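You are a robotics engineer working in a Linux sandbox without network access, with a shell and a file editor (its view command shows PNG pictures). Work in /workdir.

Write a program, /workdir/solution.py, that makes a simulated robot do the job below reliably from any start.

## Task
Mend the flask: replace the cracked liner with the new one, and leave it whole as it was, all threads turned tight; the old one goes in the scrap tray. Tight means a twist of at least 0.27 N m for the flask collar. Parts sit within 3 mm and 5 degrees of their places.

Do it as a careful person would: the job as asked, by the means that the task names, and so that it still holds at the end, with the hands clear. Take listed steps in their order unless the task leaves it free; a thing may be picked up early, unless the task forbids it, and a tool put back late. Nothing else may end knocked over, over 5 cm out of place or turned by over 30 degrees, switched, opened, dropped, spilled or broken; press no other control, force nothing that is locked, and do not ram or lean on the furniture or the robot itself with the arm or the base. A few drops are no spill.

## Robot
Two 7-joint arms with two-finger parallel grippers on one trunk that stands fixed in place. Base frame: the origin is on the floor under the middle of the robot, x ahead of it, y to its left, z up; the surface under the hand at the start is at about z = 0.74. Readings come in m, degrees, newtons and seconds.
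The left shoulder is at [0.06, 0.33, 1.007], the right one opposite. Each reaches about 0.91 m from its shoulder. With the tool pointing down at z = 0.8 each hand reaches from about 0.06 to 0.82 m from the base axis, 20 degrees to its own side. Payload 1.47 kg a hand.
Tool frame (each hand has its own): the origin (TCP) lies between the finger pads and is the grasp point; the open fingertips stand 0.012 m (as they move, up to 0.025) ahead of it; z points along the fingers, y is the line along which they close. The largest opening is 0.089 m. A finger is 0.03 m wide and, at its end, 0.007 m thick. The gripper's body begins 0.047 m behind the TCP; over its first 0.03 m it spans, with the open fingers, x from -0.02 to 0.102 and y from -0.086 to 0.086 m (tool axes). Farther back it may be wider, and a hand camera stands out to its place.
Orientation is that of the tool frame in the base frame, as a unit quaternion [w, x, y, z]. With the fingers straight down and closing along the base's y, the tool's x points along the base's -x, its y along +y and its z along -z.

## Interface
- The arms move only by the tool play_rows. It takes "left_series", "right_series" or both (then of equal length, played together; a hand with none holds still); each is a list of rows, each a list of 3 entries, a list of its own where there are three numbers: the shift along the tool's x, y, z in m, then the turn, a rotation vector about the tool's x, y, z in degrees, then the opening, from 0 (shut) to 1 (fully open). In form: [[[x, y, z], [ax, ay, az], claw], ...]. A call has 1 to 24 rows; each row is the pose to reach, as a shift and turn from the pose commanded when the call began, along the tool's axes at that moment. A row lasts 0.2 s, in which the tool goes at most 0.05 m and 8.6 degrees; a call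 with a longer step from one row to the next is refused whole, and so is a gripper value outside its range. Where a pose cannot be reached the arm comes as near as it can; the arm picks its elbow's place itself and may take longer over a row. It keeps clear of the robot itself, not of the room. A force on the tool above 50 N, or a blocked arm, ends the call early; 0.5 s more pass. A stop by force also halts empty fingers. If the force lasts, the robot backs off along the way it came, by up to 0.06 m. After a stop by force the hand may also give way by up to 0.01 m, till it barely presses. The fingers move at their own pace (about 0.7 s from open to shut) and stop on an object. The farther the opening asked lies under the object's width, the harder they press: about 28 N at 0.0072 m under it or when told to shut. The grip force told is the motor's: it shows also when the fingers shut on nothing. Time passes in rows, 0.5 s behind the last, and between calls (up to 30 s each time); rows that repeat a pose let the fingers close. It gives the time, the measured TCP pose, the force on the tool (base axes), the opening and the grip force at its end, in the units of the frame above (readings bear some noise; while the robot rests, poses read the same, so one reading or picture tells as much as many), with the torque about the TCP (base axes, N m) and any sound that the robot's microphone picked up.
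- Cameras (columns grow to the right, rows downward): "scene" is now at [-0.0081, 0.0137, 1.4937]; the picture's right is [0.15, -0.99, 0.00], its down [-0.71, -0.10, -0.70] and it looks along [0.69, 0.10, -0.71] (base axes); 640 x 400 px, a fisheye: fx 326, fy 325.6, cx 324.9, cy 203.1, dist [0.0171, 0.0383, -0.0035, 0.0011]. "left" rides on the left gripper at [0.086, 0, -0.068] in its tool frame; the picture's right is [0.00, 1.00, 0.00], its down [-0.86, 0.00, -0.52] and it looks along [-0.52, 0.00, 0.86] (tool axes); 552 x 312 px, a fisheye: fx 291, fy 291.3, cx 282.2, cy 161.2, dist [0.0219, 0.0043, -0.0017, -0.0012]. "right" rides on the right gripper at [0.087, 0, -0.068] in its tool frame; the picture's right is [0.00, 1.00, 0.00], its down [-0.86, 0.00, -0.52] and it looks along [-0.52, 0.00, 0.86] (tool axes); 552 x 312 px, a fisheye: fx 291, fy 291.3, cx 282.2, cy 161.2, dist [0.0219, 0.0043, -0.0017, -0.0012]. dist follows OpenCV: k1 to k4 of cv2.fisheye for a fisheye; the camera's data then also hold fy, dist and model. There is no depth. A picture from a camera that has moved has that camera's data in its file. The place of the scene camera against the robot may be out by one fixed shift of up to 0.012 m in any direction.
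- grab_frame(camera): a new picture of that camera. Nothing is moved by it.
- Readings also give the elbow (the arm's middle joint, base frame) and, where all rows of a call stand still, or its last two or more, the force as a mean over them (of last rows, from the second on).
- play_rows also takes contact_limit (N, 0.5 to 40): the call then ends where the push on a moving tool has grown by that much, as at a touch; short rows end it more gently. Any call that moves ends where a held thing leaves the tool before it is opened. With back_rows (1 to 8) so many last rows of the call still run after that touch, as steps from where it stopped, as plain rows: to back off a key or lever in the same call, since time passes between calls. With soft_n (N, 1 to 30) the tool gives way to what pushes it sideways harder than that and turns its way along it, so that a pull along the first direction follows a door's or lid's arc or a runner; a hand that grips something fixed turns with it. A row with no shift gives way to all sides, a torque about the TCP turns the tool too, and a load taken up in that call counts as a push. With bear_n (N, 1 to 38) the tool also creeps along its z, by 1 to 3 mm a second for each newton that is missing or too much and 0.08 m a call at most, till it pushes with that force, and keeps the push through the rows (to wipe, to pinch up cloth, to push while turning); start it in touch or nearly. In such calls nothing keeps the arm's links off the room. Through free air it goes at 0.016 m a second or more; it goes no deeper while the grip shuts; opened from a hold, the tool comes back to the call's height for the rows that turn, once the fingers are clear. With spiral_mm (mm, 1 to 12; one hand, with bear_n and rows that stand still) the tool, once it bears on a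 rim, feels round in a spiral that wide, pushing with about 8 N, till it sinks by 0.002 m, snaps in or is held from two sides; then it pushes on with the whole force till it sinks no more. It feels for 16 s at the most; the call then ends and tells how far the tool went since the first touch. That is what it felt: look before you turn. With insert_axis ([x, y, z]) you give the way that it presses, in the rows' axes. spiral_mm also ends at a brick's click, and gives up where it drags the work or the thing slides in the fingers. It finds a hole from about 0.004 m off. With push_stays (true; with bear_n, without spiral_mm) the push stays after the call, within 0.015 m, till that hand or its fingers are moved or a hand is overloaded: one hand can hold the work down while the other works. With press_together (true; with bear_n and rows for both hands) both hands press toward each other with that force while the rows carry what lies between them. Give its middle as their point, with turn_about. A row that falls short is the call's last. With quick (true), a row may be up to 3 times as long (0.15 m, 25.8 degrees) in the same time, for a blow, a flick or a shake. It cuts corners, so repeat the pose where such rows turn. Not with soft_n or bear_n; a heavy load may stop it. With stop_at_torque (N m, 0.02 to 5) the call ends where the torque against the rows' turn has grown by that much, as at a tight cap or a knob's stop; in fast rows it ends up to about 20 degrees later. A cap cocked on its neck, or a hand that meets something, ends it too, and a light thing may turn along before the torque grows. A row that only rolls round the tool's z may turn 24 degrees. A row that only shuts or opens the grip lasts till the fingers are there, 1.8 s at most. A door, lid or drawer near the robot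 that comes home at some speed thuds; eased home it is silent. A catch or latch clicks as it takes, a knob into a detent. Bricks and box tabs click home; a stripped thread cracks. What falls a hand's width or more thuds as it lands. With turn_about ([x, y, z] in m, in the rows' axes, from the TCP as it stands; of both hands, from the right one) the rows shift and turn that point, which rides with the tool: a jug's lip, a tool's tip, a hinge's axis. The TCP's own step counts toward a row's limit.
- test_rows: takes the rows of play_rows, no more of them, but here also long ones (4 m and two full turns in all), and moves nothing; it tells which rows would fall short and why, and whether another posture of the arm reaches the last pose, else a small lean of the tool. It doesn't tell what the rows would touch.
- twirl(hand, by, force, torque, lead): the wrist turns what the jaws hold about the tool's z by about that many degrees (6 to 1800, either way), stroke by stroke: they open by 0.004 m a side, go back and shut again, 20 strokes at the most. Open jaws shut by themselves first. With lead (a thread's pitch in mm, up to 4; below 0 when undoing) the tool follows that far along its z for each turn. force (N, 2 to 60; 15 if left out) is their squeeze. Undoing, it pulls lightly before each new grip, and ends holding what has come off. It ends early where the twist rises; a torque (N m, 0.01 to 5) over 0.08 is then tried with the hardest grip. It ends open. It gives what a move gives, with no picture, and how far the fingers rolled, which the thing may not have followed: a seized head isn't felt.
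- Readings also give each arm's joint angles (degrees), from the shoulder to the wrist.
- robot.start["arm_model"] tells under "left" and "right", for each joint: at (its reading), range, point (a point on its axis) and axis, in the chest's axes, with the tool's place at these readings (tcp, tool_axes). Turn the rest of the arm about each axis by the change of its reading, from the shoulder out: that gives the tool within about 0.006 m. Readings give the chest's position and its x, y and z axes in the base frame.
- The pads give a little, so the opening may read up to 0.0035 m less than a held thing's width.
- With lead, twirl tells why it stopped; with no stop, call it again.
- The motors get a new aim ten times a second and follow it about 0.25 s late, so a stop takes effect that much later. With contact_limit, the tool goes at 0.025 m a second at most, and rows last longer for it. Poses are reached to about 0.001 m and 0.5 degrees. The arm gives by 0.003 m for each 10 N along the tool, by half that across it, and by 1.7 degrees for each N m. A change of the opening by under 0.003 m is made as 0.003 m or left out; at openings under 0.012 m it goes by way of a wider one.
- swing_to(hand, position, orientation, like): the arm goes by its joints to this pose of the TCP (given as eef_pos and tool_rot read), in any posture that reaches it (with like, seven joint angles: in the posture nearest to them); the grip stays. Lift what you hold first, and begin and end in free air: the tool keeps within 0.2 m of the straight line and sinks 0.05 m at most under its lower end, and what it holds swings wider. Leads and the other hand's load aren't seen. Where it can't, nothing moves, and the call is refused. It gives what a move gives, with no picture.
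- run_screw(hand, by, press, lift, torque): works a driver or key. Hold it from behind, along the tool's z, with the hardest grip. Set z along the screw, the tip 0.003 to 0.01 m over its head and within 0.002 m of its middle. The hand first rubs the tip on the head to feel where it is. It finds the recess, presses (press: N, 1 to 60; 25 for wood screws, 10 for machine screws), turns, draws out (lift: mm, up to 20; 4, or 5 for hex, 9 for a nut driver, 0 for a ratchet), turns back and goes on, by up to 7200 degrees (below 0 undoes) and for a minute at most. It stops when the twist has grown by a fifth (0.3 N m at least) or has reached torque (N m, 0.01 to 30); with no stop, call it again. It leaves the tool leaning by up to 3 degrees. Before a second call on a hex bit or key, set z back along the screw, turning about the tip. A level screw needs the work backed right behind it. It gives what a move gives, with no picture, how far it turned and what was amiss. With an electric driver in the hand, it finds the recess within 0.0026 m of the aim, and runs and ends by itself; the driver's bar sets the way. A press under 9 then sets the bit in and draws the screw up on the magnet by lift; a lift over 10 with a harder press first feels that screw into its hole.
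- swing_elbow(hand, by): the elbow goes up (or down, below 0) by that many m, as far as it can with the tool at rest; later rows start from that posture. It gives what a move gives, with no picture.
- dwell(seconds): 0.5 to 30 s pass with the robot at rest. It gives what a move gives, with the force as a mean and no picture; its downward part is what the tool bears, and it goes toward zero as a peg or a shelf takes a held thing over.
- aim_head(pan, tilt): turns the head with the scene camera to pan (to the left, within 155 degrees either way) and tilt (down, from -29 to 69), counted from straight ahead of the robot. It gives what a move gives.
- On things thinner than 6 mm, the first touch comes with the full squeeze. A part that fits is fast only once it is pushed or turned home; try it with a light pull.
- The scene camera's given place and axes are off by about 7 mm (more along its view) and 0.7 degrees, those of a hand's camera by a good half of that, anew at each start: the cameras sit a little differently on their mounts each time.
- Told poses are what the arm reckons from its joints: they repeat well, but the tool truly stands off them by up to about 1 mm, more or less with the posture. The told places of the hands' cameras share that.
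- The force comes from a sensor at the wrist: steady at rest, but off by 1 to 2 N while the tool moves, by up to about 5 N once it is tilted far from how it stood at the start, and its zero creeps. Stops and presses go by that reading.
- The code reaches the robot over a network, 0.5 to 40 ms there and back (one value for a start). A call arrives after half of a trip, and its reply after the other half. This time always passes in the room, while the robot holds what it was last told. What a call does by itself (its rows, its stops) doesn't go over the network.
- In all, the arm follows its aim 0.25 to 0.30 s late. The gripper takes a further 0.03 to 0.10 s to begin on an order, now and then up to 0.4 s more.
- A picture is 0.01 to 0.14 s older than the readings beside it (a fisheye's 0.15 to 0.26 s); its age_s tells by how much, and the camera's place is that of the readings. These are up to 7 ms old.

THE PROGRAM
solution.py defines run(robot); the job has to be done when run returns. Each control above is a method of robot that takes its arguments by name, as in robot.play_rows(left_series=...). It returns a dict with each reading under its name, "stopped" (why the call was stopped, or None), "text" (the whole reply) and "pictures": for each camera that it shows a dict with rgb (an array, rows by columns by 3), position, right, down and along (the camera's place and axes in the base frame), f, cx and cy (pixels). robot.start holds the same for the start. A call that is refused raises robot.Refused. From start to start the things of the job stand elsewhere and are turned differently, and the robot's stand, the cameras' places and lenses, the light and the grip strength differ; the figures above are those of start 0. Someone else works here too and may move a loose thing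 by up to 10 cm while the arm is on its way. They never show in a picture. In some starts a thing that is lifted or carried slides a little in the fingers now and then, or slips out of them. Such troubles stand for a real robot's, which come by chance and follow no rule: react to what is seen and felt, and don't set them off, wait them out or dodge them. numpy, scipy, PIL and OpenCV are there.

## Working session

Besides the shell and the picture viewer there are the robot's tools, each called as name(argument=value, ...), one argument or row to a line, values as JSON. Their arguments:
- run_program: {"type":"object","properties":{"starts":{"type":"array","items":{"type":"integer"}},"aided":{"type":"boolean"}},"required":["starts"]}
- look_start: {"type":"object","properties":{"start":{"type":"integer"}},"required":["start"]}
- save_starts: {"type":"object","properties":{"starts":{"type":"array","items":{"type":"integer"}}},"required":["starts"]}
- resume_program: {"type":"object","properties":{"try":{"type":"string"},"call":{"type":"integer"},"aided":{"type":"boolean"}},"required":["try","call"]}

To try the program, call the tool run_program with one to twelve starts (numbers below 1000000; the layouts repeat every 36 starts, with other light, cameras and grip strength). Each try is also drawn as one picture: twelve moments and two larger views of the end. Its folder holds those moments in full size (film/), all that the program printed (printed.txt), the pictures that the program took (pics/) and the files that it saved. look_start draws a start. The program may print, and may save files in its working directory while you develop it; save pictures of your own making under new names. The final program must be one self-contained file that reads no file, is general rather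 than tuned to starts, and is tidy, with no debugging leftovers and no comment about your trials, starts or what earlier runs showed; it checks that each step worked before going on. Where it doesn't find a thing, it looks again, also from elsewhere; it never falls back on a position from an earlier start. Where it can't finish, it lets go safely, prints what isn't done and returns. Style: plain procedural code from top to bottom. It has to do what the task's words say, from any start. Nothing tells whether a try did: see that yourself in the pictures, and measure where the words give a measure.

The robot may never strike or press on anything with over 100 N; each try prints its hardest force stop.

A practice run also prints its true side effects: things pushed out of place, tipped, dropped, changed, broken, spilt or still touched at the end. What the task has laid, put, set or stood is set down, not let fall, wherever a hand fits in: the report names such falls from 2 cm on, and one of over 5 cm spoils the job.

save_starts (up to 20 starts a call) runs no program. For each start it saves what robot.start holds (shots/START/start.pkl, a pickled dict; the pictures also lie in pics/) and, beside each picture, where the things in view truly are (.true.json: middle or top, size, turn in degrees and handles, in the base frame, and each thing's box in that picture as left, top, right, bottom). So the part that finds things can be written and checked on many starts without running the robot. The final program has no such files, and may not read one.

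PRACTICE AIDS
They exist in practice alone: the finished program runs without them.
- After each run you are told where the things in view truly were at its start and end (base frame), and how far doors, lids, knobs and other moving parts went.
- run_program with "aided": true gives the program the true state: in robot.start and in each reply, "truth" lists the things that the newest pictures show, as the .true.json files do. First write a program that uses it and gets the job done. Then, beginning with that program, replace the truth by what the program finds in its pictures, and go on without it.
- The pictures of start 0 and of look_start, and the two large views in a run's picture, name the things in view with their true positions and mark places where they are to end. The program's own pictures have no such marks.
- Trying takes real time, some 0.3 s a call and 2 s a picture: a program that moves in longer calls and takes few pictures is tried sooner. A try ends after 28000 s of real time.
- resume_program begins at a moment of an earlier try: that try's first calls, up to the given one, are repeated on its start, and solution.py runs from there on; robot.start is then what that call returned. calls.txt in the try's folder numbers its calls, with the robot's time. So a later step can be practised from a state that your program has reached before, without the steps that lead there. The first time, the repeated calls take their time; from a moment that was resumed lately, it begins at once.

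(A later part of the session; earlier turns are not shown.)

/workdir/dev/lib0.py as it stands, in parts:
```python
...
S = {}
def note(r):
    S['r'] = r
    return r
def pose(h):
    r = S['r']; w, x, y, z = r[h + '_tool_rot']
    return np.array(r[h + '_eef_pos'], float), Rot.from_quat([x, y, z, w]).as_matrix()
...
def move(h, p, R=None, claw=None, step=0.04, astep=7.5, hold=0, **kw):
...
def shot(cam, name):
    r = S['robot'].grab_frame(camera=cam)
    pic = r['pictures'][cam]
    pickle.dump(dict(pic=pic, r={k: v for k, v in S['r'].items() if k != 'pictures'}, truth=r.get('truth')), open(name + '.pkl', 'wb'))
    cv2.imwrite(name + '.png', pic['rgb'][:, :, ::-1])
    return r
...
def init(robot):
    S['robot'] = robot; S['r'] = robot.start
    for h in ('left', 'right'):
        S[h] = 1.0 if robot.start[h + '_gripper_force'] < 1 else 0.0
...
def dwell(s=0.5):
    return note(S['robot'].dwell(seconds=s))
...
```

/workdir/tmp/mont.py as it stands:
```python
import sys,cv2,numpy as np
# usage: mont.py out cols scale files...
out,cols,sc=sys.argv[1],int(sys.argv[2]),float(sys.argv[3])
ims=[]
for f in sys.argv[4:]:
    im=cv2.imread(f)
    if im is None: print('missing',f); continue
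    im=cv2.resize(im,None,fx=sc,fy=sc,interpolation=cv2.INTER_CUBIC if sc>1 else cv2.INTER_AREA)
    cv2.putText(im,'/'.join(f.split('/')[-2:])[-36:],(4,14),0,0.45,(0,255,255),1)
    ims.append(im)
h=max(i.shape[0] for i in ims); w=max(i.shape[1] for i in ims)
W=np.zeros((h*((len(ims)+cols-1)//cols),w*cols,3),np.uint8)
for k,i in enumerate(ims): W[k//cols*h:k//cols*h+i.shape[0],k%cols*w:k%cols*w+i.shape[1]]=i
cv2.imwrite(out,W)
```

View /workdir/runs/023_start1/film.png

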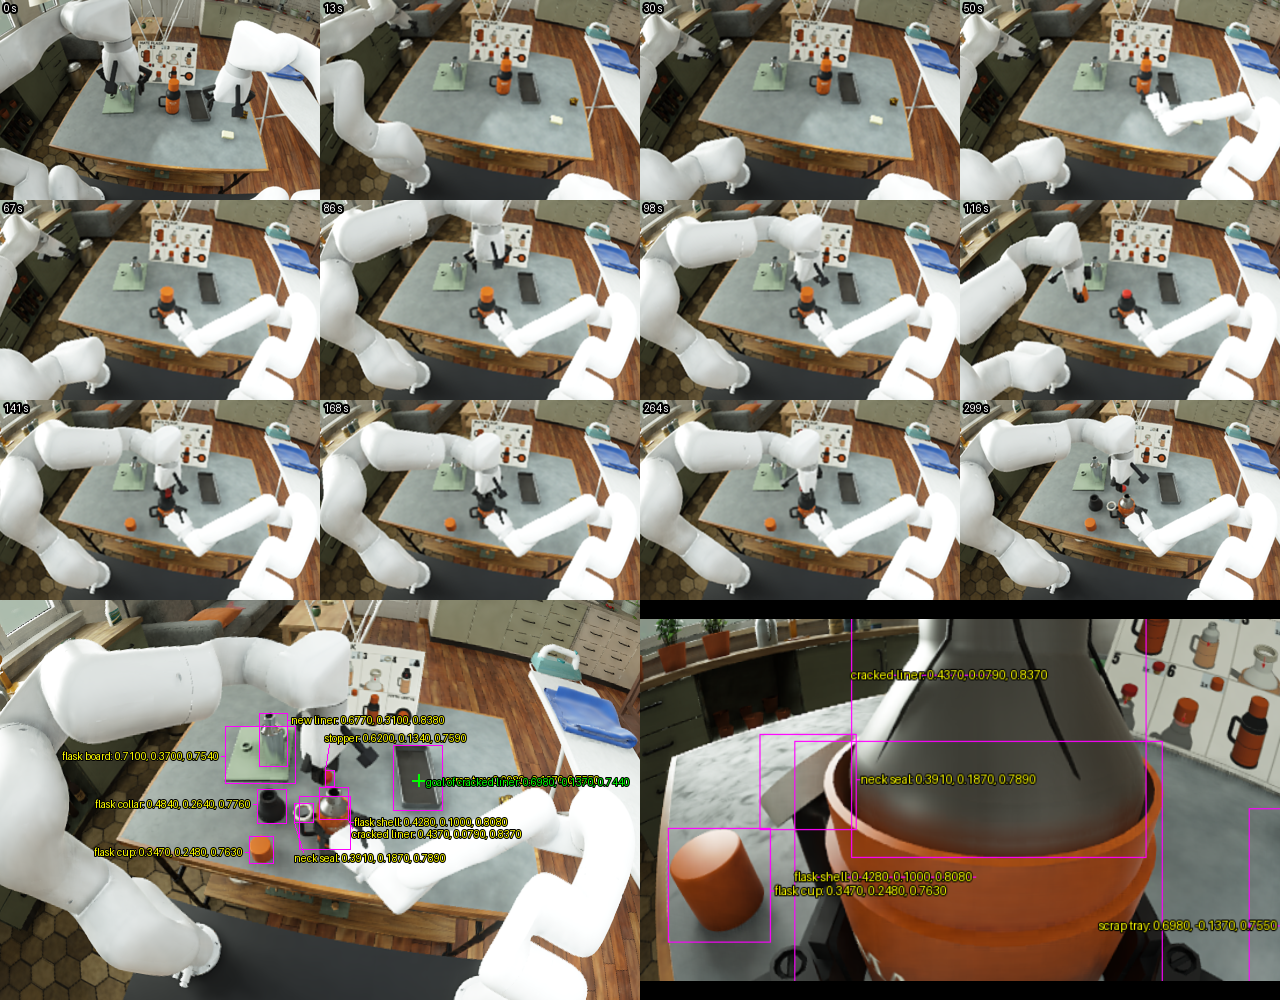

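```bash
cd /workdir; for d in runs/013* runs/014* runs/02*; do echo $d $(stat -c %y $d/solution.py | cut -c12-19) $(ls -tr $d/*.pkl | head -1 | xargs stat -c %y | cut -c12-19) $(stat -c %y $d/film.png | cut -c12-19) $(tail -1 $d/calls.txt); done; ls -l --time-style=full-iso runs/023_start1/*.pkl | awk '{print $7,$9}' | cut -c1-8,19-; cat runs/023_start1/calls.txt | head -30 | tr '\n' ';'; nproc
```

```text
runs/013_start0 14:27:11 14:27:18 00:00:00 8 12.8 s grab_frame
runs/013_start15 14:27:11 14:27:19 00:00:00 8 13.4 s grab_frame
runs/013_start4 14:27:12 14:27:19 00:00:00 8 14.4 s grab_frame
runs/013_start51 14:27:12 14:27:19 00:00:00 8 13.2 s grab_frame
runs/014_start37 14:28:33 14:28:40 00:00:00 8 13.1 s grab_frame
runs/014_start38 14:28:14 14:28:21 00:00:00 8 13.3 s grab_frame
runs/014_start39 14:28:12 14:28:19 00:00:00 8 13.4 s grab_frame
runs/014_start41 14:28:13 14:28:20 00:00:00 8 14.3 s grab_frame
runs/014_start42 14:28:31 14:28:38 00:00:00 8 13.2 s grab_frame
runs/014_start43 14:28:15 14:28:22 00:00:00 8 13.3 s grab_frame
runs/014_start44 14:28:50 14:28:58 00:00:00 8 13.6 s grab_frame
runs/014_start45 14:28:51 14:28:58 00:00:00 8 13.0 s grab_frame
runs/014_start46 14:28:49 14:28:55 00:00:00 8 13.0 s grab_frame
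runs/014_start47 14:28:31 14:28:38 00:00:00 8 13.1 s grab_frame
runs/014_start48 14:28:48 14:28:55 00:00:00 8 12.9 s grab_frame
runs/014_start49 14:28:33 14:28:39 00:00:00 8 12.8 s grab_frame
runs/020_start1 15:11:44 15:11:51 00:00:00 18 28.7 s swing_to
runs/021_start1 15:13:24 15:13:32 00:00:00 53 83.0 s grab_frame
runs/022_start1 15:16:39 15:16:46 00:00:00 135 297.9 s play_rows
runs/023_start1 15:27:33 15:27:39 00:00:00 134 299.0 s play_rows
15:27:39 runs/023_start1/v001.pkl
15:27:41 runs/023_start1/v002.pkl
15:27:45 runs/023_start1/v003.pkl
15:27:47 runs/023_start1/v004.pkl
15:27:50 runs/023_start1/v005.pkl
15:28:11 runs/023_start1/v006.pkl
15:28:14 runs/023_start1/v007.pkl
15:28:17 runs/023_start1/v008.pkl
15:28:21 runs/023_start1/v009.pkl
15:29:01 runs/023_start1/v010.pkl
15:29:09 runs/023_start1/v011.pkl
15:29:18 runs/023_start1/v012.pkl
15:29:26 runs/023_start1/v013.pkl
15:29:32 runs/023_start1/v014.pkl
15:29:46 runs/023_start1/v015.pkl
15:30:04 runs/023_start1/v016.pkl
15:30:46 runs/023_start1/v017.pkl
15:31:13 runs/023_start1/v018.pkl
15:31:40 runs/023_start1/v019.pkl
15:32:01 runs/023_start1/v020.pkl
15:34:52 runs/023_start1/v021.pkl
15:35:12 runs/023_start1/v022.pkl
1 3.2 s swing_to;2 5.3 s swing_to;3 6.3 s aim_head;4 7.3 s dwell;5 7.4 s grab_frame;6 9.1 s swing_to;7 10.1 s dwell;8 10.1 s grab_frame;9 12.5 s swing_to;10 13.5 s dwell;11 13.5 s grab_frame;12 15.9 s swing_to;13 16.9 s dwell;14 16.9 s grab_frame;15 19.3 s swing_to;16 20.3 s dwell;17 20.3 s grab_frame;18 30.5 s swing_to;19 37.6 s swing_to;20 38.9 s play_rows;21 39.9 s dwell;22 39.9 s grab_frame;23 42.4 s play_rows;24 43.4 s dwell;25 43.4 s grab_frame;26 45.7 s play_rows;27 46.7 s dwell;28 46.7 s grab_frame;29 48.1 s play_rows;30 49.7 s play_rows;2
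```

run_program(
  starts=[2,3,4,6],
  aided=true,
)

```text
start 2: the program ran to its end; ended at 307 s after 135 calls; force stops 0; side effects: wj shell is still touched; picture: runs/024_start2/film.png
truly, at the start (base frame, m): flask shell middle [0.654, 0.138, 0.808], turned -61.0 degrees; new liner middle [0.608, 0.406, 0.838], turned 52.0 degrees; flask cup middle [0.664, 0.118, 0.939], turned -61.0 degrees; flask collar middle [0.664, 0.118, 0.898], turned -61.0 degrees; scrap tray top [0.667, -0.138, 0.744], turned -75.0 degrees; soap bar middle [0.44, -0.26, 0.751], turned -97.0 degrees
truly, at the end (base frame, m): flask shell middle [0.422, 0.096, 0.814], turned -53.0 degrees; new liner middle [0.608, 0.406, 0.838], turned 52.0 degrees; neck seal middle [0.447, 0.094, 0.908], turned 51.0 degrees; stopper middle [0.565, 0.221, 0.759], turned 29.0 degrees; flask cup middle [0.347, 0.247, 0.763], turned 175.0 degrees; flask collar middle [0.395, 0.352, 0.776], turned 179.0 degrees; cracked liner middle [0.439, 0.084, 0.843], turned -53.0 degrees; scrap tray top [0.667, -0.138, 0.744], turned -75.0 degrees; scrap tray middle [0.667, -0.138, 0.755], turned -75.0 degrees; soap bar middle [0.44, -0.26, 0.751], turned -97.0 degrees; flask board middle [0.606, 0.41, 0.754], turned -88.0 degrees
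Not done: Lost()

start 3: the program ran to its end; ended at 271 s after 115 calls; force stops 0; side effects: wj shell is still touched; wj collar is still touched; picture: runs/024_start3/film.png
truly, at the start (base frame, m): flask shell middle [0.6, 0.036, 0.808], turned -151.0 degrees; new liner middle [0.687, 0.377, 0.838], turned -154.0 degrees; flask cup middle [0.581, 0.026, 0.939], turned -151.0 degrees; flask collar middle [0.581, 0.026, 0.898], turned -151.0 degrees; scrap tray top [0.577, -0.194, 0.744], turned -97.0 degrees; soap bar middle [0.39, -0.31, 0.751], turned -97.0 degrees
truly, at the end (base frame, m): flask shell middle [0.41, 0.118, 0.808], turned -134.0 degrees; new liner middle [0.687, 0.377, 0.838], turned -154.0 degrees; neck seal middle [0.395, 0.103, 0.903], turned -134.0 degrees; stopper middle [0.372, 0.381, 0.759], turned -86.0 degrees; flask cup middle [0.348, 0.287, 0.763], turned 1.0 degrees; flask collar middle [0.346, 0.288, 1.016], turned 64.0 degrees; cracked liner middle [0.395, 0.103, 0.837], turned -134.0 degrees; scrap tray top [0.577, -0.194, 0.744], turned -97.0 degrees; flask board middle [0.571, 0.344, 0.754], turned -88.0 degrees; scrap tray middle [0.577, -0.194, 0.755], turned -97.0 degrees; soap bar middle [0.39, -0.31, 0.751], turned -97.0 degrees
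Not done: Stuck('the left hand could not get to where it was needed')

start 4: the program ran to its end; ended at 272 s after 115 calls; force stops 0; side effects: wj shell is still touched; wj collar is still touched; picture: runs/024_start4/film.png
truly, at the start (base frame, m): flask shell middle [0.629, 0.249, 0.808], turned -126.0 degrees; new liner middle [0.816, 0.528, 0.838], turned -114.0 degrees; flask cup middle [0.616, 0.232, 0.939], turned -126.0 degrees; flask collar middle [0.616, 0.232, 0.898], turned -126.0 degrees; scrap tray top [0.587, 0.036, 0.744], turned -75.0 degrees; soap bar middle [0.49, -0.16, 0.751], turned -97.0 degrees; scrap tray middle [0.587, 0.036, 0.755], turned -75.0 degrees
truly, at the end (base frame, m): flask shell middle [0.398, 0.141, 0.808], turned -118.0 degrees; new liner middle [0.816, 0.528, 0.838], turned -114.0 degrees; neck seal middle [0.387, 0.123, 0.903], turned -118.0 degrees; stopper middle [0.516, 0.265, 0.759], turned 30.0 degrees; flask cup middle [0.395, 0.313, 0.763], turned 80.0 degrees; flask collar middle [0.471, 0.324, 1.017], turned 70.0 degrees; cracked liner middle [0.387, 0.122, 0.837], turned -118.0 degrees; scrap tray top [0.587, 0.036, 0.744], turned -75.0 degrees; scrap tray middle [0.587, 0.036, 0.755], turned -75.0 degrees; soap bar middle [0.49, -0.16, 0.751], turned -97.0 degrees; flask board middle [0.703, 0.518, 0.754], turned -105.0 degrees
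Not done: Stuck('the left hand could not get to where it was needed')

start 6: the program ran to its end; ended at 52 s after 30 calls; force stops 0; side effects: wj scrap is still touched; picture: runs/024_start6/film.png
truly, at the start (base frame, m): flask shell middle [0.534, 0.023, 0.808], turned -32.0 degrees; new liner middle [0.669, 0.311, 0.838], turned -155.0 degrees; flask cup middle [0.553, 0.011, 0.939], turned -32.0 degrees; flask collar middle [0.553, 0.011, 0.898], turned -32.0 degrees; scrap tray top [0.568, -0.153, 0.744], turned -77.0 degrees; soap bar middle [0.39, -0.36, 0.751], turned -97.0 degrees; scrap tray middle [0.568, -0.153, 0.755], turned -77.0 degrees
truly, at the end (base frame, m): flask shell middle [0.534, 0.023, 0.808], turned -32.0 degrees; new liner middle [0.669, 0.311, 0.838], turned -155.0 degrees; flask cup middle [0.553, 0.011, 0.939], turned -32.0 degrees; flask collar middle [0.553, 0.011, 0.898], turned -32.0 degrees; scrap tray top [0.568, -0.153, 0.744], turned -77.0 degrees; scrap tray middle [0.568, -0.153, 0.755], turned -77.0 degrees; flask board middle [0.57, 0.255, 0.754], turned -79.0 degrees; soap bar middle [0.39, -0.36, 0.751], turned -97.0 degrees; mate flask leaflet middle [0.875, 0.034, 0.873], turned -97.0 degrees; brass frog middle [0.53, -0.48, 0.776], turned -93.0 degrees
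Not done: Stuck('something is in the way of the right hand')
```

```bash
cd /workdir; for s in 2 3 4 6; do echo "--- $s"; grep -v "search\| q \[" runs/024_start$s/log.txt | sed 's/; the commanded pose now lies on the row.s line, as far along as the tool got//' | cut -c1-330 | tail -n 22; done
```

```text
--- 2
   94 #59    mount [ 3.   1.3 -7.1] [0.16 0.05 0.04] [0.4377 0.0805 0.74  ] err [1.7 0.5 0. ] tilt 0
   94 #59 == take_off cup
  106 #67    close_on True 0.056 27.2 [31.2, -2.0, 2.2, 122.2, 0.2, 60.0, -99.2]
  110 #69 == stand cup [0.348 0.248 0.564]
  121 #75    held v17 cup score 0.92 in tool [1.2 1.  1.1] tilt [-0.1  0.2] err [ 0.7  0.4 -0.8] tilt 0
  123 #77    play_rows ['move', 'shift_by', 'stand'] ["stopped in row 11 (left hand): TOUCH"] L [0.3475, 0.2463, 0.7734] w 0.056 R [0.4366, 0.0797, 0.819]
  128 #79 == take_off stopper
  142 #88    close_on True 0.0387 27.4 [28.2, -2.6, 5.2, 120.9, 0.3, 61.9, -99.1]
  146 #90 == stand stopper [0.564 0.224 0.566]
  153 #95    held v19 stopper score 0.80 in tool [-0.6 -1.1  2.5] tilt [1.  0.5] err [-0.1  2.8 -2.5] tilt 0
  154 #97    play_rows ['move', 'shift_by', 'stand'] ["stopped in row 11 (left hand): TOUCH"] L [0.5637, 0.2224, 0.7868] w 0.0387 R [0.4366, 0.0797, 0.8192]
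  159 #99 == take_off collar
  171 #108    close_on True 0.0483 27.3 [28.3, -1.9, 5.1, 123.5, 0.1, 58.2, -98.8]
  171 #109    twirl ['unscrew', 'take_off', 'run'] ['fingers rolled: -791.0', 'strokes: 6'] L [0.4369, 0.0799, 0.9485] w 0.0717 R [0.4367, 0.0796, 0.8192]
  233 #110    twirl ['unscrew', 'take_off', 'run'] ['fingers rolled: -360.0', 'strokes: 3', 'stopped: it has come off its thread and is still held'] L [0.4367, 0.0802, 0.9569] w 0.0474 R [0.4369, 0.0797, 0.819]
  268 #112 == stand collar [0.396 0.352 0.618]
  279 #118    held v21 collar score 0.74 in tool [ 0.3 -1.2  1.3] tilt [0.8 0. ] err [ 1.3  0.8 -0.6] tilt 1
  281 #120    play_rows ['move', 'shift_by', 'stand'] ["stopped in row 11 (left hand): TOUCH"] L [0.3953, 0.3526, 0.8209] w 0.0474 R [0.4369, 0.0797, 0.819]
  286 #122 == take_off seal
  299 #131    close_on True 0.0445 16.7 [32.9, -0.3, 0.2, 124.6, -0.1, 55.8, -99.3]
  303 #133 == stand seal [0.316 0.432 0.582]
  304 #135    play_rows ['move', 'travel', 'go_over'] ['stopped in row 12 (left hand): the held thing left the tool; the commanded pose is now the measured one'] L [0.4007, 0.1916, 1.006] w 0.0378 R [0.4365, 0.0799, 0.8189]
--- 3
   40 #19    swing True right [87.2, -12.7, -53.2, 157.5, 175.3, 81.5, 171.4]
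   49 #28    mount [-0.3 -4.7  6.4] [-0.45 -0.33  0.11] [0.5822 0.0277 0.74  ] err [ 1.2  1.7 -0. ] tilt 0
   60 #35    shell 0.079 215.62001784063727 [152.1, -67.7, -123.8, 124.5, 156.4, 63.0, 135.9]
   60 #35 == carry_flask [0.396 0.104 0.74 ] 232.25319461272534
   64 #38    play_rows ['move', 'carry_flask', 'set_up_flask'] ["stopped in row 11 (right hand): TOUCH"] L [0.4009, 0.5201, 1.13] w 0.0889 R [0.3964, 0.1037, 0.8202]
   70 #41 == calibrate_left
   95 #59    mount [ 0.1 -0.2  0.4] [ 0.02  0.13 -0.2 ] [0.3961 0.1031 0.74  ] err [1.1 1.1 0. ] tilt 0
   95 #59 == take_off cup
  108 #67    close_on True 0.0559 27.6 [34.2, -10.9, -0.2, 131.8, 0.1, 59.2, -93.6]
  111 #69 == stand cup [0.348 0.288 0.564]
  119 #75    held v17 cup score 0.89 in tool [ 1.2 -1.  -0. ] tilt [0.1 0.5] err [ 0.7  1.2 -0.3] tilt 0
  122 #77    play_rows ['move', 'shift_by', 'stand'] ["stopped in row 10 (left hand): TOUCH"] L [0.3475, 0.2867, 0.7724] w 0.0551 R [0.396, 0.1038, 0.8204]
  127 #79 == take_off stopper
  139 #88    close_on True 0.0391 27.9 [32.4, -11.7, 1.4, 130.6, 0.5, 61.0, -94.2]
  142 #90 == stand stopper [0.372 0.384 0.566]
  150 #95    held v19 stopper score 0.74 in tool [-1.  -0.2  1.9] tilt [1.2 0.5] err [-0.1  2.6 -2. ] tilt 0
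  151 #97    play_rows ['move', 'shift_by', 'stand'] ["stopped in row 11 (left hand): TOUCH"] L [0.372, 0.3825, 0.7863] w 0.0391 R [0.3959, 0.1037, 0.8205]
  156 #99 == take_off collar
  169 #108    close_on True 0.0486 27.8 [34.7, -10.4, -0.5, 132.3, -0.3, 58.3, -93.6]
  169 #109    twirl ['unscrew', 'take_off', 'run'] ['fingers rolled: -791.0', 'strokes: 6'] L [0.3951, 0.1027, 0.9501] w 0.0726 R [0.3956, 0.1038, 0.8205]
  230 #110    twirl ['unscrew', 'take_off', 'run'] ['fingers rolled: -400.0', 'strokes: 3', 'stopped: it has come off its thread and is still held'] L [0.3948, 0.1017, 0.9578] w 0.0471 R [0.3958, 0.1036, 0.8205]
  266 #112 == stand collar [0.3   0.464 0.618]
--- 4
   37 #19    swing True right [4.3, 27.9, 43.5, 119.3, 171.8, 71.3, 165.6]
   46 #28    mount [-2.6 -4.  -1.3] [-0.6  -0.12  0.14] [0.6162 0.2307 0.74  ] err [ 0.2 -1.3 -0. ] tilt 0
   56 #35    shell 0.0795 225.11032984670302 [7.9, 73.4, 49.5, 84.6, 162.8, 47.5, 143.4]
   56 #35 == carry_flask [0.388 0.12  0.74 ] 233.91210825397147
   60 #38    play_rows ['move', 'carry_flask', 'set_up_flask'] ["stopped in row 11 (right hand): TOUCH"] L [0.4003, 0.52, 1.1299] w 0.0887 R [0.3879, 0.1202, 0.8199]
   67 #41 == calibrate_left
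   91 #59    mount [ 2.1 -0.2 10.1] [ 0.1  -0.09 -0.16] [0.3898 0.1221 0.74  ] err [ 0.8 -0.9  0. ] tilt 0
   91 #59 == take_off cup
  104 #67    close_on True 0.0563 27.2 [34.1, -14.0, -1.8, 134.7, -0.5, 59.4, -93.5]
  107 #69 == stand cup [0.396 0.312 0.564]
  117 #75    held v17 cup score 0.97 in tool [0.3 1.  0.5] tilt [-0.1  0.1] err [ 1.3 -1.1 -1.1] tilt 0
  119 #77    play_rows ['move', 'shift_by', 'stand'] ["stopped in row 11 (left hand): TOUCH"] L [0.3952, 0.3119, 0.7725] w 0.0557 R [0.3878, 0.1203, 0.82]
  124 #79 == take_off stopper
  137 #88    close_on True 0.0391 28.3 [31.9, -14.5, 0.4, 133.2, 0.0, 61.4, -93.7]
  142 #90 == stand stopper [0.516 0.264 0.566]
  150 #96    held v19 stopper score 0.84 in tool [-0.8  0.7  1.7] tilt [-0.1  0.7] err [-0.5 -1.2 -2.5] tilt 0
  152 #98    play_rows ['move', 'shift_by', 'stand'] ["stopped in row 12 (left hand): TOUCH"] L [0.5159, 0.2645, 0.7858] w 0.0391 R [0.3878, 0.1203, 0.82]
  157 #100 == take_off collar
  170 #109    close_on True 0.0484 27.3 [32.7, -13.4, -0.3, 135.3, -0.1, 58.3, -93.5]
  170 #110    twirl ['unscrew', 'take_off', 'run'] ['fingers rolled: -841.0', 'strokes: 6'] L [0.3873, 0.1219, 0.9484] w 0.0725 R [0.3866, 0.1198, 0.8202]
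  233 #111    twirl ['unscrew', 'take_off', 'run'] ['fingers rolled: -360.0', 'strokes: 3', 'stopped: it has come off its thread and is still held'] L [0.3879, 0.1218, 0.9562] w 0.0481 R [0.3861, 0.1196, 0.8202]
  269 #113 == stand collar [0.492 0.376 0.618]
--- 6
    0 #0 == survey
    5 #2    swing True right [-8.6, -30.3, -22.8, 112.0, -11.3, 96.0, -166.9]
   20 #17    tray (array([ 0.572, -0.152,  0.768]), 12, np.float64(0.5226212051041772))
   20 #17    handle 147 true 148.0
   32 #18 == set_up_flask
   39 #19    swing True right [-76.2, 80.3, 94.6, 143.5, 118.7, 28.8, 159.4]
   48 #28    mount [-2.6  0.5 -8.6] [-0.94  0.02 -0.47] [0.5525 0.0128 0.74  ] err [-0.5  1.8 -0. ] tilt 0
   50 #30    play_rows ['move', 'grasp_shell', 'set_up_flask'] ["stopped in row 5 (right hand): TOUCH"] L [0.4005, 0.5195, 1.1299] w 0.0887 R [0.5125, -0.0504, 0.8245]
```

```bash
cd /workdir; python3 tmp/mont.py tmp/m.png 2 0.72 runs/024_start2/film.png runs/024_start3/film.png runs/024_start4/film.png runs/024_start6/film.png
```

```text
(no output)
```

View /workdir/tmp/m.png

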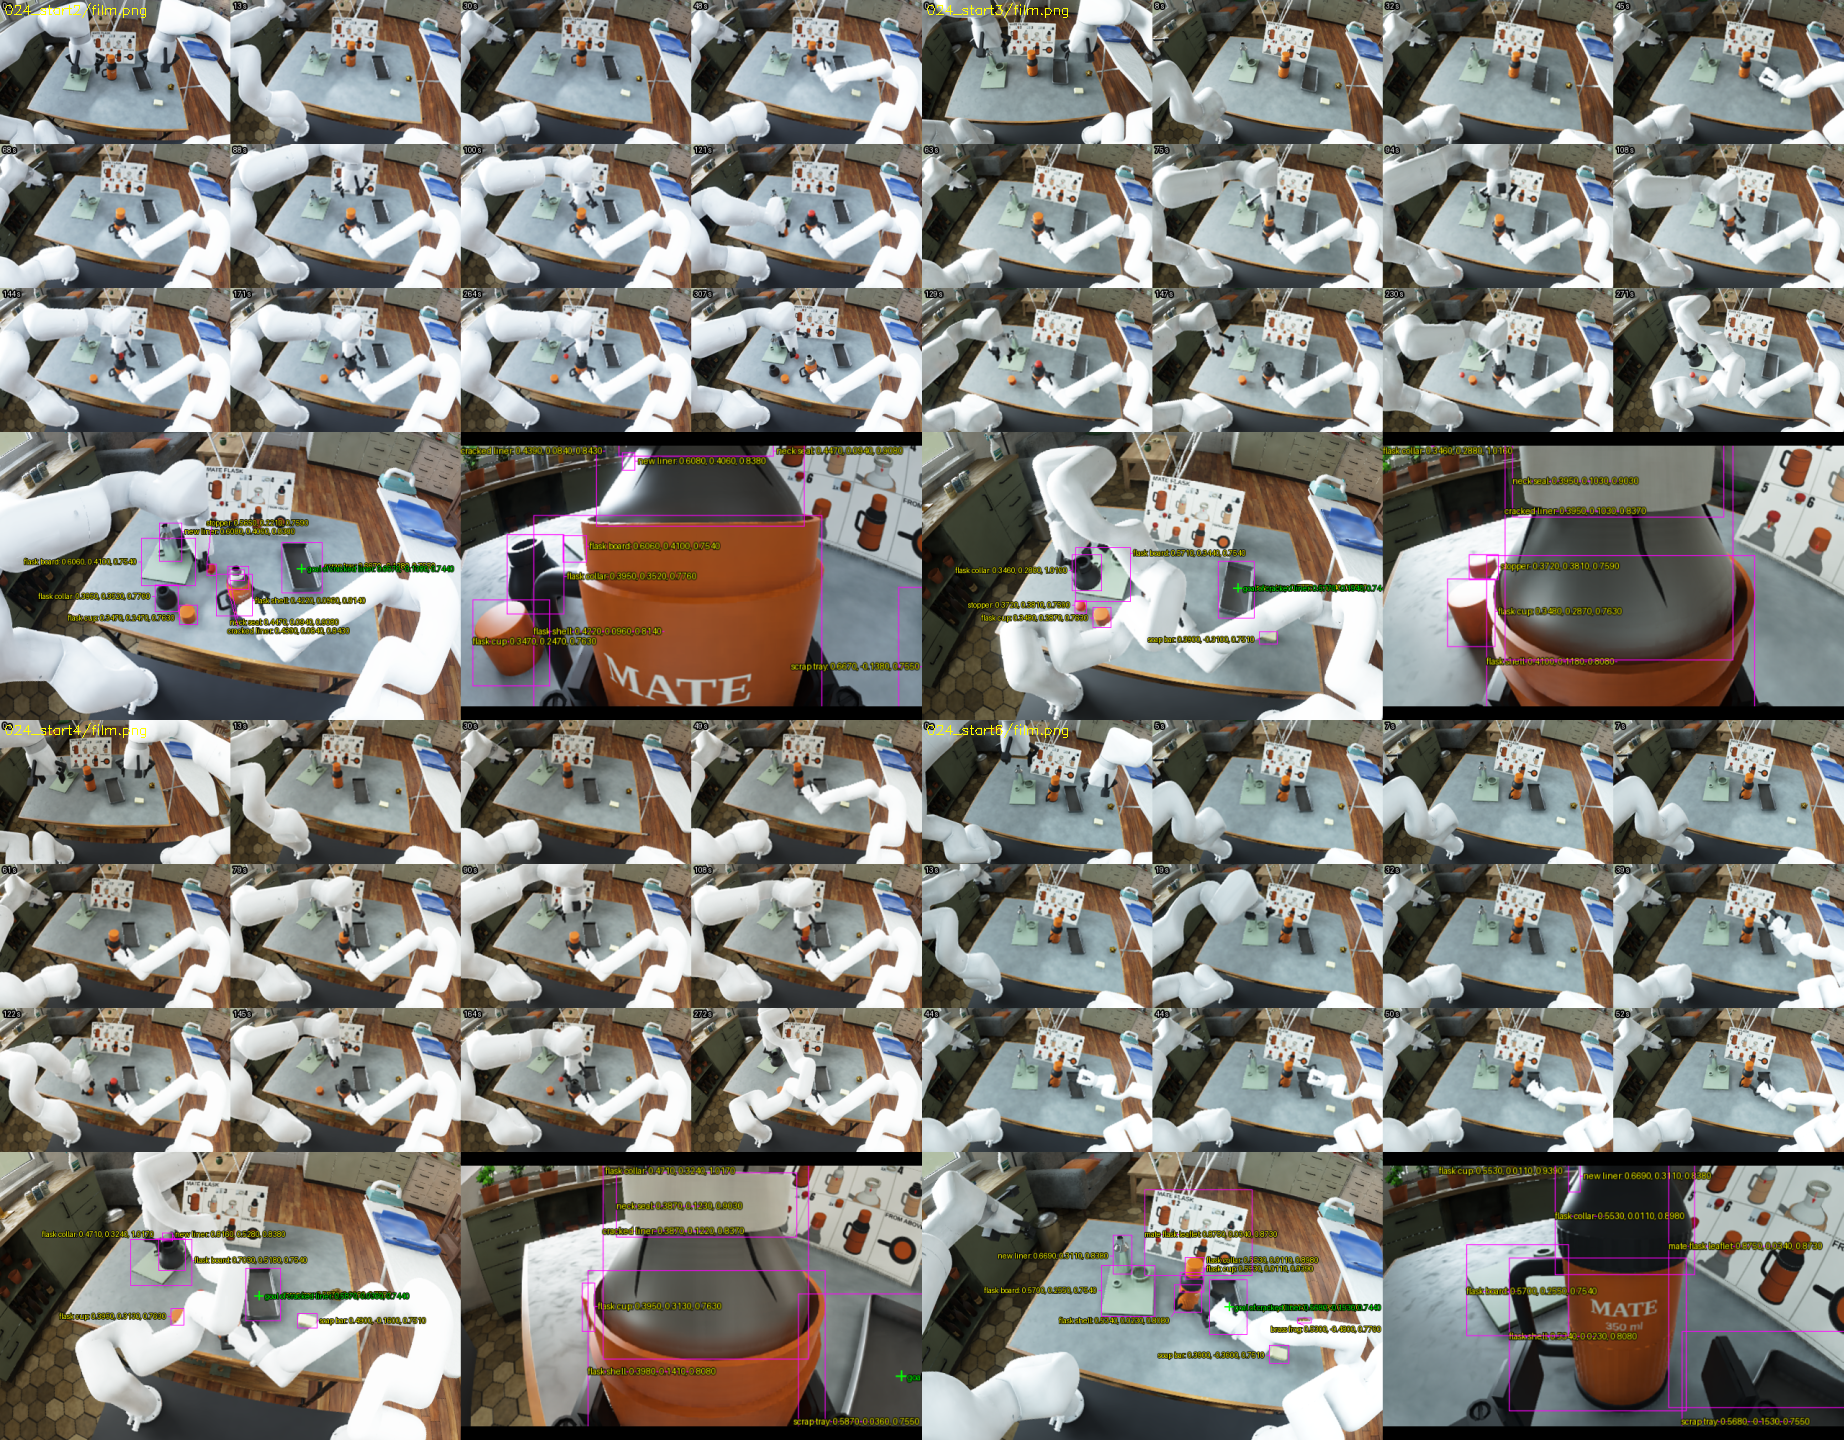

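```bash
cd /workdir; sed -n 126,136p runs/024_start2/calls.txt; cat dev/lib0.py | head -60
```

```text
126 293.0 s play_rows
127 294.0 s dwell
128 294.1 s grab_frame
129 294.9 s play_rows
130 297.5 s play_rows
131 299.2 s play_rows
132 301.0 s play_rows
133 303.1 s play_rows
134 304.1 s play_rows
135 306.9 s play_rows
import numpy as np, cv2, pickle, os
from scipy.spatial.transform import Rotation as Rot
np.set_printoptions(precision=4, suppress=True, linewidth=200)
S = {}
def note(r):
    S['r'] = r
    return r
def pose(h):
    r = S['r']; w, x, y, z = r[h + '_tool_rot']
    return np.array(r[h + '_eef_pos'], float), Rot.from_quat([x, y, z, w]).as_matrix()
def frame(z, x):
    z = np.array(z, float); z /= np.linalg.norm(z)
    x = np.array(x, float); x = x - z * (x @ z); x /= np.linalg.norm(x)
    return np.column_stack([x, np.cross(z, x), z])
def down(az):
    a = np.radians(az)
    return frame([0, 0, -1], [np.cos(a), np.sin(a), 0])
def quat(R):
    x, y, z, w = Rot.from_matrix(R).as_quat()
    return [float(w), float(x), float(y), float(z)]
def rows_to(h, p, R, claw, step=0.04, astep=7.5, n=None, hold=0):
    p0, R0 = pose(h)
    d = R0.T @ (np.array(p) - p0); rv = Rot.from_matrix(R0.T @ R).as_rotvec(degrees=True)
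    if n is None: n = int(max(1, np.ceil(np.linalg.norm(d) / step), np.ceil(np.linalg.norm(rv) / astep)))
    rows = [[(d * k / n).tolist(), (rv * k / n).tolist(), claw] for k in range(1, n + 1)]
    return rows + [rows[-1]] * hold
def move(h, p, R=None, claw=None, step=0.04, astep=7.5, hold=0, **kw):
    if R is None: R = pose(h)[1]
    if claw is None: claw = S[h]
    S[h] = claw
    while True:
        rows = rows_to(h, p, R, claw, step, astep, hold=hold)
        r = note(S['robot'].play_rows(**{h + '_series': rows[:24]}, **kw))
        if r['stopped']: print('STOP', r['stopped'])
        if len(rows) <= 24 or r['stopped']: break
    return r
def swing(h, p, R, **kw):
    return note(S['robot'].swing_to(hand=h, position=[float(v) for v in p], orientation=quat(R), **kw))
def shot(cam, name):
    r = S['robot'].grab_frame(camera=cam)
    pic = r['pictures'][cam]
    pickle.dump(dict(pic=pic, r={k: v for k, v in S['r'].items() if k != 'pictures'}, truth=r.get('truth')), open(name + '.pkl', 'wb'))
    cv2.imwrite(name + '.png', pic['rgb'][:, :, ::-1])
    return r
def truth(r):
    t = r.get('truth')
    if isinstance(t, dict): t = t.get('things', t)
    return t
def init(robot):
    S['robot'] = robot; S['r'] = robot.start
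    for h in ('left', 'right'):
        S[h] = 1.0 if robot.start[h + '_gripper_force'] < 1 else 0.0
CAM = np.array([0.086, 0, -0.068]); ALONG = np.array([-0.516, 0, 0.857])
def view(target, dist, az, el):
    """tool pose with the camera looking at target from azimuth az, elevation el; camera below the tool when el is small"""
    a, e = np.radians(az), np.radians(el)
    u = np.array([np.cos(a) * np.cos(e), np.sin(a) * np.cos(e), np.sin(e)])
    along = -u
    return along, np.array(target) + dist * u
def cam_pose(target, dist, az, el, flip=False):
```

```bash
cd /workdir; cat > dev/e20.py <<'E'
def rep(tag):
    r = note(S['robot'].dwell(seconds=0.5))
    g = S['robot'].grab_frame(camera='scene')
    t = {x['name']: x for x in g['truth'] if 'foot_top_z' in x}
    print(tag, 'z', r['left_eef_pos'][2], 'w', r['left_gripper_width'], r['left_gripper_force'], 'Fz', r['left_mean force'][2], 'liner', t.get('cracked liner', {}).get('foot_top_z'), 'seal', t.get('neck seal', {}).get('foot_top_z'), t.get('neck seal', {}).get('size'))
def run(robot):
    init(robot)
    p, R = pose('left')
    rep('open')
    for k, ask in enumerate((0.0392, 0.0425, 0.044)):
        move('left', p, R, claw=0.06 / 0.0889)
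        move('left', p, R, claw=ask / 0.0889, hold=1); rep('ask %.4f' % ask)
        for dz in (0.006, 0.012, 0.025, 0.04):
            move('left', p + [0, 0, dz], R, step=0.002); rep('  up %.3f' % dz)
        shot('left', 'a%d' % k); shot('right', 'b%d' % k)
        move('left', p, R, step=0.002, contact_limit=4); rep('back')
E
cat dev/lib0.py dev/e20.py > solution.py
```

```text
(no output)
```

resume_program(
  try="024_start2",
  call=130,
  aided=true,
)

```text
start 2: the program ran to its end; ended at 358 s after 65 calls; force stops 0; side effects: wj shell is still touched; picture: runs/025_start2/film.png
truly, at the start (base frame, m): flask shell middle [0.654, 0.138, 0.808], turned -61.0 degrees; new liner middle [0.608, 0.406, 0.838], turned 52.0 degrees; flask cup middle [0.664, 0.118, 0.939], turned -61.0 degrees; flask collar middle [0.664, 0.118, 0.898], turned -61.0 degrees; scrap tray top [0.667, -0.138, 0.744], turned -75.0 degrees; soap bar middle [0.44, -0.26, 0.751], turned -97.0 degrees
truly, at the end (base frame, m): flask shell middle [0.423, 0.097, 0.808], turned -52.0 degrees; new liner middle [0.608, 0.406, 0.838], turned 52.0 degrees; neck seal middle [0.436, 0.078, 0.904], turned -54.0 degrees; stopper middle [0.565, 0.221, 0.759], turned 29.0 degrees; flask cup middle [0.347, 0.247, 0.763], turned 175.0 degrees; flask collar middle [0.395, 0.352, 0.776], turned 179.0 degrees; cracked liner middle [0.437, 0.079, 0.837], turned -52.0 degrees; scrap tray top [0.667, -0.138, 0.744], turned -75.0 degrees; scrap tray middle [0.667, -0.138, 0.755], turned -75.0 degrees; soap bar middle [0.44, -0.26, 0.751], turned -97.0 degrees; flask board middle [0.606, 0.41, 0.754], turned -88.0 degrees
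open z 0.9243 w 0.0675 0.0 Fz -0.14 liner [0.748, 0.926] seal [0.897, 0.909] [0.045, 0.043, 0.012]
ask 0.0392 z 0.9232 w 0.0445 16.8 Fz -0.03 liner [0.748, 0.926] seal [0.897, 0.91] [0.045, 0.043, 0.012]
  up 0.006 z 0.9303 w 0.0445 16.5 Fz -2.22 liner [0.755, 0.933] seal [0.904, 0.917] [0.045, 0.043, 0.012]
  up 0.012 z 0.9357 w 0.0445 16.8 Fz -2.18 liner [0.76, 0.939] seal [0.91, 0.922] [0.045, 0.043, 0.012]
  up 0.025 z 0.9484 w 0.0445 17.2 Fz -1.91 liner [0.773, 0.951] seal [0.923, 0.935] [0.045, 0.043, 0.012]
  up 0.040 z 0.9637 w 0.0445 16.9 Fz -2.08 liner [0.788, 0.967] seal [0.938, 0.95] [0.045, 0.043, 0.012]
back z 0.9246 w 0.0445 17.1 Fz -2.06 liner [0.749, 0.927] seal [0.899, 0.911] [0.045, 0.043, 0.012]
ask 0.0425 z 0.9236 w 0.0445 4.8 Fz 0.07 liner [0.748, 0.926] seal [0.898, 0.91] [0.045, 0.043, 0.012]
  up 0.006 z 0.9306 w 0.0445 3.8 Fz -1.85 liner [0.754, 0.933] seal [0.905, 0.917] [0.045, 0.043, 0.012]
  up 0.012 z 0.9357 w 0.0445 4.3 Fz -2.26 liner [0.759, 0.938] seal [0.91, 0.922] [0.045, 0.043, 0.012]
STOP stopped in row 7 (left hand): the held thing left the tool; the commanded pose is now the measured one
  up 0.025 z 0.9488 w 0.0445 5.7 Fz -0.04 liner [0.748, 0.926] seal [0.919, 0.931] [0.045, 0.043, 0.012]
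STOP stopped in row 5 (left hand): the held thing left the tool; the commanded pose is now the measured one
  up 0.040 z 0.9572 w 0.0422 0.0 Fz -0.21 liner [0.748, 0.926] seal [0.896, 0.912] [0.045, 0.043, 0.012]
STOP stopped in row 15 (left hand): the force on the tool changed by as much as was asked; the commanded pose now lies on the row's line, as far along as the tool got
back z 0.933 w 0.0422 0.2 Fz 0.5 liner [0.748, 0.926] seal [0.896, 0.911] [0.045, 0.043, 0.012]
ask 0.0440 z 0.9237 w 0.0445 0.1 Fz -0.14 liner [0.748, 0.926] seal [0.896, 0.911] [0.045, 0.043, 0.012]
  up 0.006 z 0.9308 w 0.0445 0.1 Fz -0.23 liner [0.748, 0.926] seal [0.896, 0.911] [0.045, 0.043, 0.012]
  up 0.012 z 0.9353 w 0.0445 0.1 Fz -0.05 liner [0.748, 0.926] seal [0.896, 0.911] [0.045, 0.043, 0.012]
  up 0.025 z 0.9494 w 0.0445 0.0 Fz -0.35 liner [0.748, 0.926] seal [0.896, 0.911] [0.045, 0.043, 0.012]
  up 0.040 z 0.964 w 0.0445 0.1 Fz -0.52 liner [0.748, 0.926] seal [0.896, 0.911] [0.045, 0.043, 0.012]
back z 0.9242 w 0.0445 0.1 Fz -0.25 liner [0.748, 0.926] seal [0.896, 0.911] [0.045, 0.043, 0.012]
```

```bash
cd /workdir; for r in 011 012 016 017; do echo "== $r"; grep -i -n "seal" runs/${r}_start0/printed.txt | cut -c1-330 | head -14; done; grep -n -i "seal" dev/e1[0-9].py dev/e[0-9].py | cut -c1-220 | head -30
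```

```text
== 011
21:    neck seal [0.459, 0.08, 0.904] [0.045, 0.043, 0.012] -102.0 0 [0.898, 0.91]
30:    neck seal [0.459, 0.08, 0.904] [0.045, 0.043, 0.012] -102.0 0 [0.898, 0.91]
== 012
14:    neck seal [0.46, 0.081, 0.943] [0.045, 0.043, 0.012] -105.0 2 [0.936, 0.95]
16:    neck seal [0.382, 0.18, 0.763] [0.045, 0.043, 0.012] -102.0 1 [0.756, 0.769]
20:    neck seal [0.382, 0.179, 0.746] [0.045, 0.043, 0.012] -100.0 0 [0.74, 0.752]
== 016
2:    neck seal [0.382, 0.179, 0.746] [0.045, 0.043, 0.012] -105.0 0 [0.74, 0.752]
5:    neck seal [0.382, 0.179, 0.746] [0.045, 0.043, 0.012] -105.0 0 [0.74, 0.752]
9:    neck seal [0.382, 0.179, 0.746] [0.045, 0.043, 0.012] -106.0 0 [0.74, 0.752]
11:    neck seal [0.383, 0.179, 0.746] [0.045, 0.043, 0.012] -106.0 0 [0.74, 0.752]
13:    neck seal [0.383, 0.179, 0.746] [0.045, 0.043, 0.012] -106.0 0 [0.74, 0.752]
15:    neck seal [0.383, 0.179, 0.746] [0.045, 0.043, 0.012] -106.0 0 [0.74, 0.752]
18:    neck seal [0.382, 0.179, 0.78] [0.045, 0.043, 0.012] -106.0 0 [0.774, 0.786]
19:    neck seal [0.459, 0.081, 0.937] [0.045, 0.043, 0.012] -176.0 0 [0.93, 0.943]
23:    neck seal [0.46, 0.081, 0.904] [0.045, 0.043, 0.012] -176.0 0 [0.898, 0.91]
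24:    neck seal [0.46, 0.081, 0.904] [0.045, 0.043, 0.012] -176.0 0 [0.898, 0.911]
== 017
9:    neck seal [0.46, 0.081, 0.904] [0.045, 0.043, 0.012] -176.0 1 [0.898, 0.911]
16:    neck seal [0.46, 0.081, 0.904] [0.045, 0.043, 0.012] -176.0 1 [0.898, 0.911]
dev/e10.py:15:    go('left', P + Z * 0.80); fs(); only(shot('left', 'l1'), 'seal')
dev/e10.py:16:    go('left', P + Z * 0.99); go('left', W + Z * 0.99); go('left', W + Z * 0.957, hold=2); only(shot('left', 'l2'), 'seal', 'crack'); print(err('left'))
dev/e10.py:17:    go('left', W + Z * 0.925, step=0.0015, contact_limit=2); fs('ring down'); only(shot('left', 'l3'), 'seal')
dev/e10.py:18:    grip('left', 0.7); go('left', W + Z * 0.98); only(shot('left', 'l4'), 'seal', 'crack')
dev/e10.py:22:    go('left', W + Z * 0.94, step=0.001, contact_limit=4); fs('collar down'); only(shot('left', 'l5'), 'collar', 'shell', 'seal', 'crack')
dev/e11.py:7:    grip('left', 0.8); go('left', C + Z * 1.0); only(shot('left', 'l0'), 'collar', 'seal')
dev/e11.py:10:    go('left', P + Z * 0.80, claw=0.62); only(shot('left', 'l1'), 'seal'); go('left', P + Z * 0.766, step=0.002, contact_limit=4); fs('at ring'); print(S['r']['stopped'])
dev/e11.py:12:        grip('left', 0.05 / 0.0889); grip('left', w / 0.0889); dwell(); fs('ask %.4f' % w); only(shot('left', 'a%d' % (w * 1e4)), 'seal')
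dev/e11.py:14:    go('left', P + Z * 0.80); fs(); only(shot('left', 'l2'), 'seal')
dev/e11.py:15:    go('left', P + Z * 0.99); go('left', W + Z * 0.99, down(40)); go('left', W + Z * 0.957, hold=2); only(shot('left', 'l3'), 'seal', 'crack'); print(err('left')); shot('right', 'r3')
dev/e11.py:16:    go('left', W + Z * 0.922, step=0.001, contact_limit=3); fs('ring down'); only(shot('left', 'l4'), 'seal')
dev/e11.py:17:    grip('left', 0.7); go('left', W + Z * 0.98); only(shot('left', 'l5'), 'seal', 'crack'); shot('right', 'r5')
dev/e12.py:12:    go('left', W + Z * 0.94, step=0.001, contact_limit=4); fs('collar down'); only(shot('left', 'l4'), 'collar', 'shell', 'seal', 'crack'); shot('right', 'r4')
dev/e12.py:15:        only(shot('left', 'l5'), 'collar', 'shell', 'seal', 'crack'); shot('right', 'r5')
dev/e7.py:17:    move('left', W + Z * 0.94); only(shot('left', 'l4'), 'seal', 'ring')
dev/e8.py:11:    move('left', W + Z * 0.97); only(shot('left', 'l1'), 'seal', 'cracked')
dev/e8.py:12:    move('left', [0.38, 0.18, 0.97]); move('left', [0.38, 0.18, 0.79]); only(shot('left', 'l2'), 'seal')
dev/e8.py:15:    move('left', [0.38, 0.18, 0.83], claw=1.0); only(shot('left', 'l3'), 'seal')
```

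```bash
cd /workdir; python3 tmp/mont.py tmp/m.png 2 1.6 runs/025_start2/a0.png runs/025_start2/b0.png runs/025_start2/a2.png runs/025_start2/b2.png
```

```text
(no output)
```

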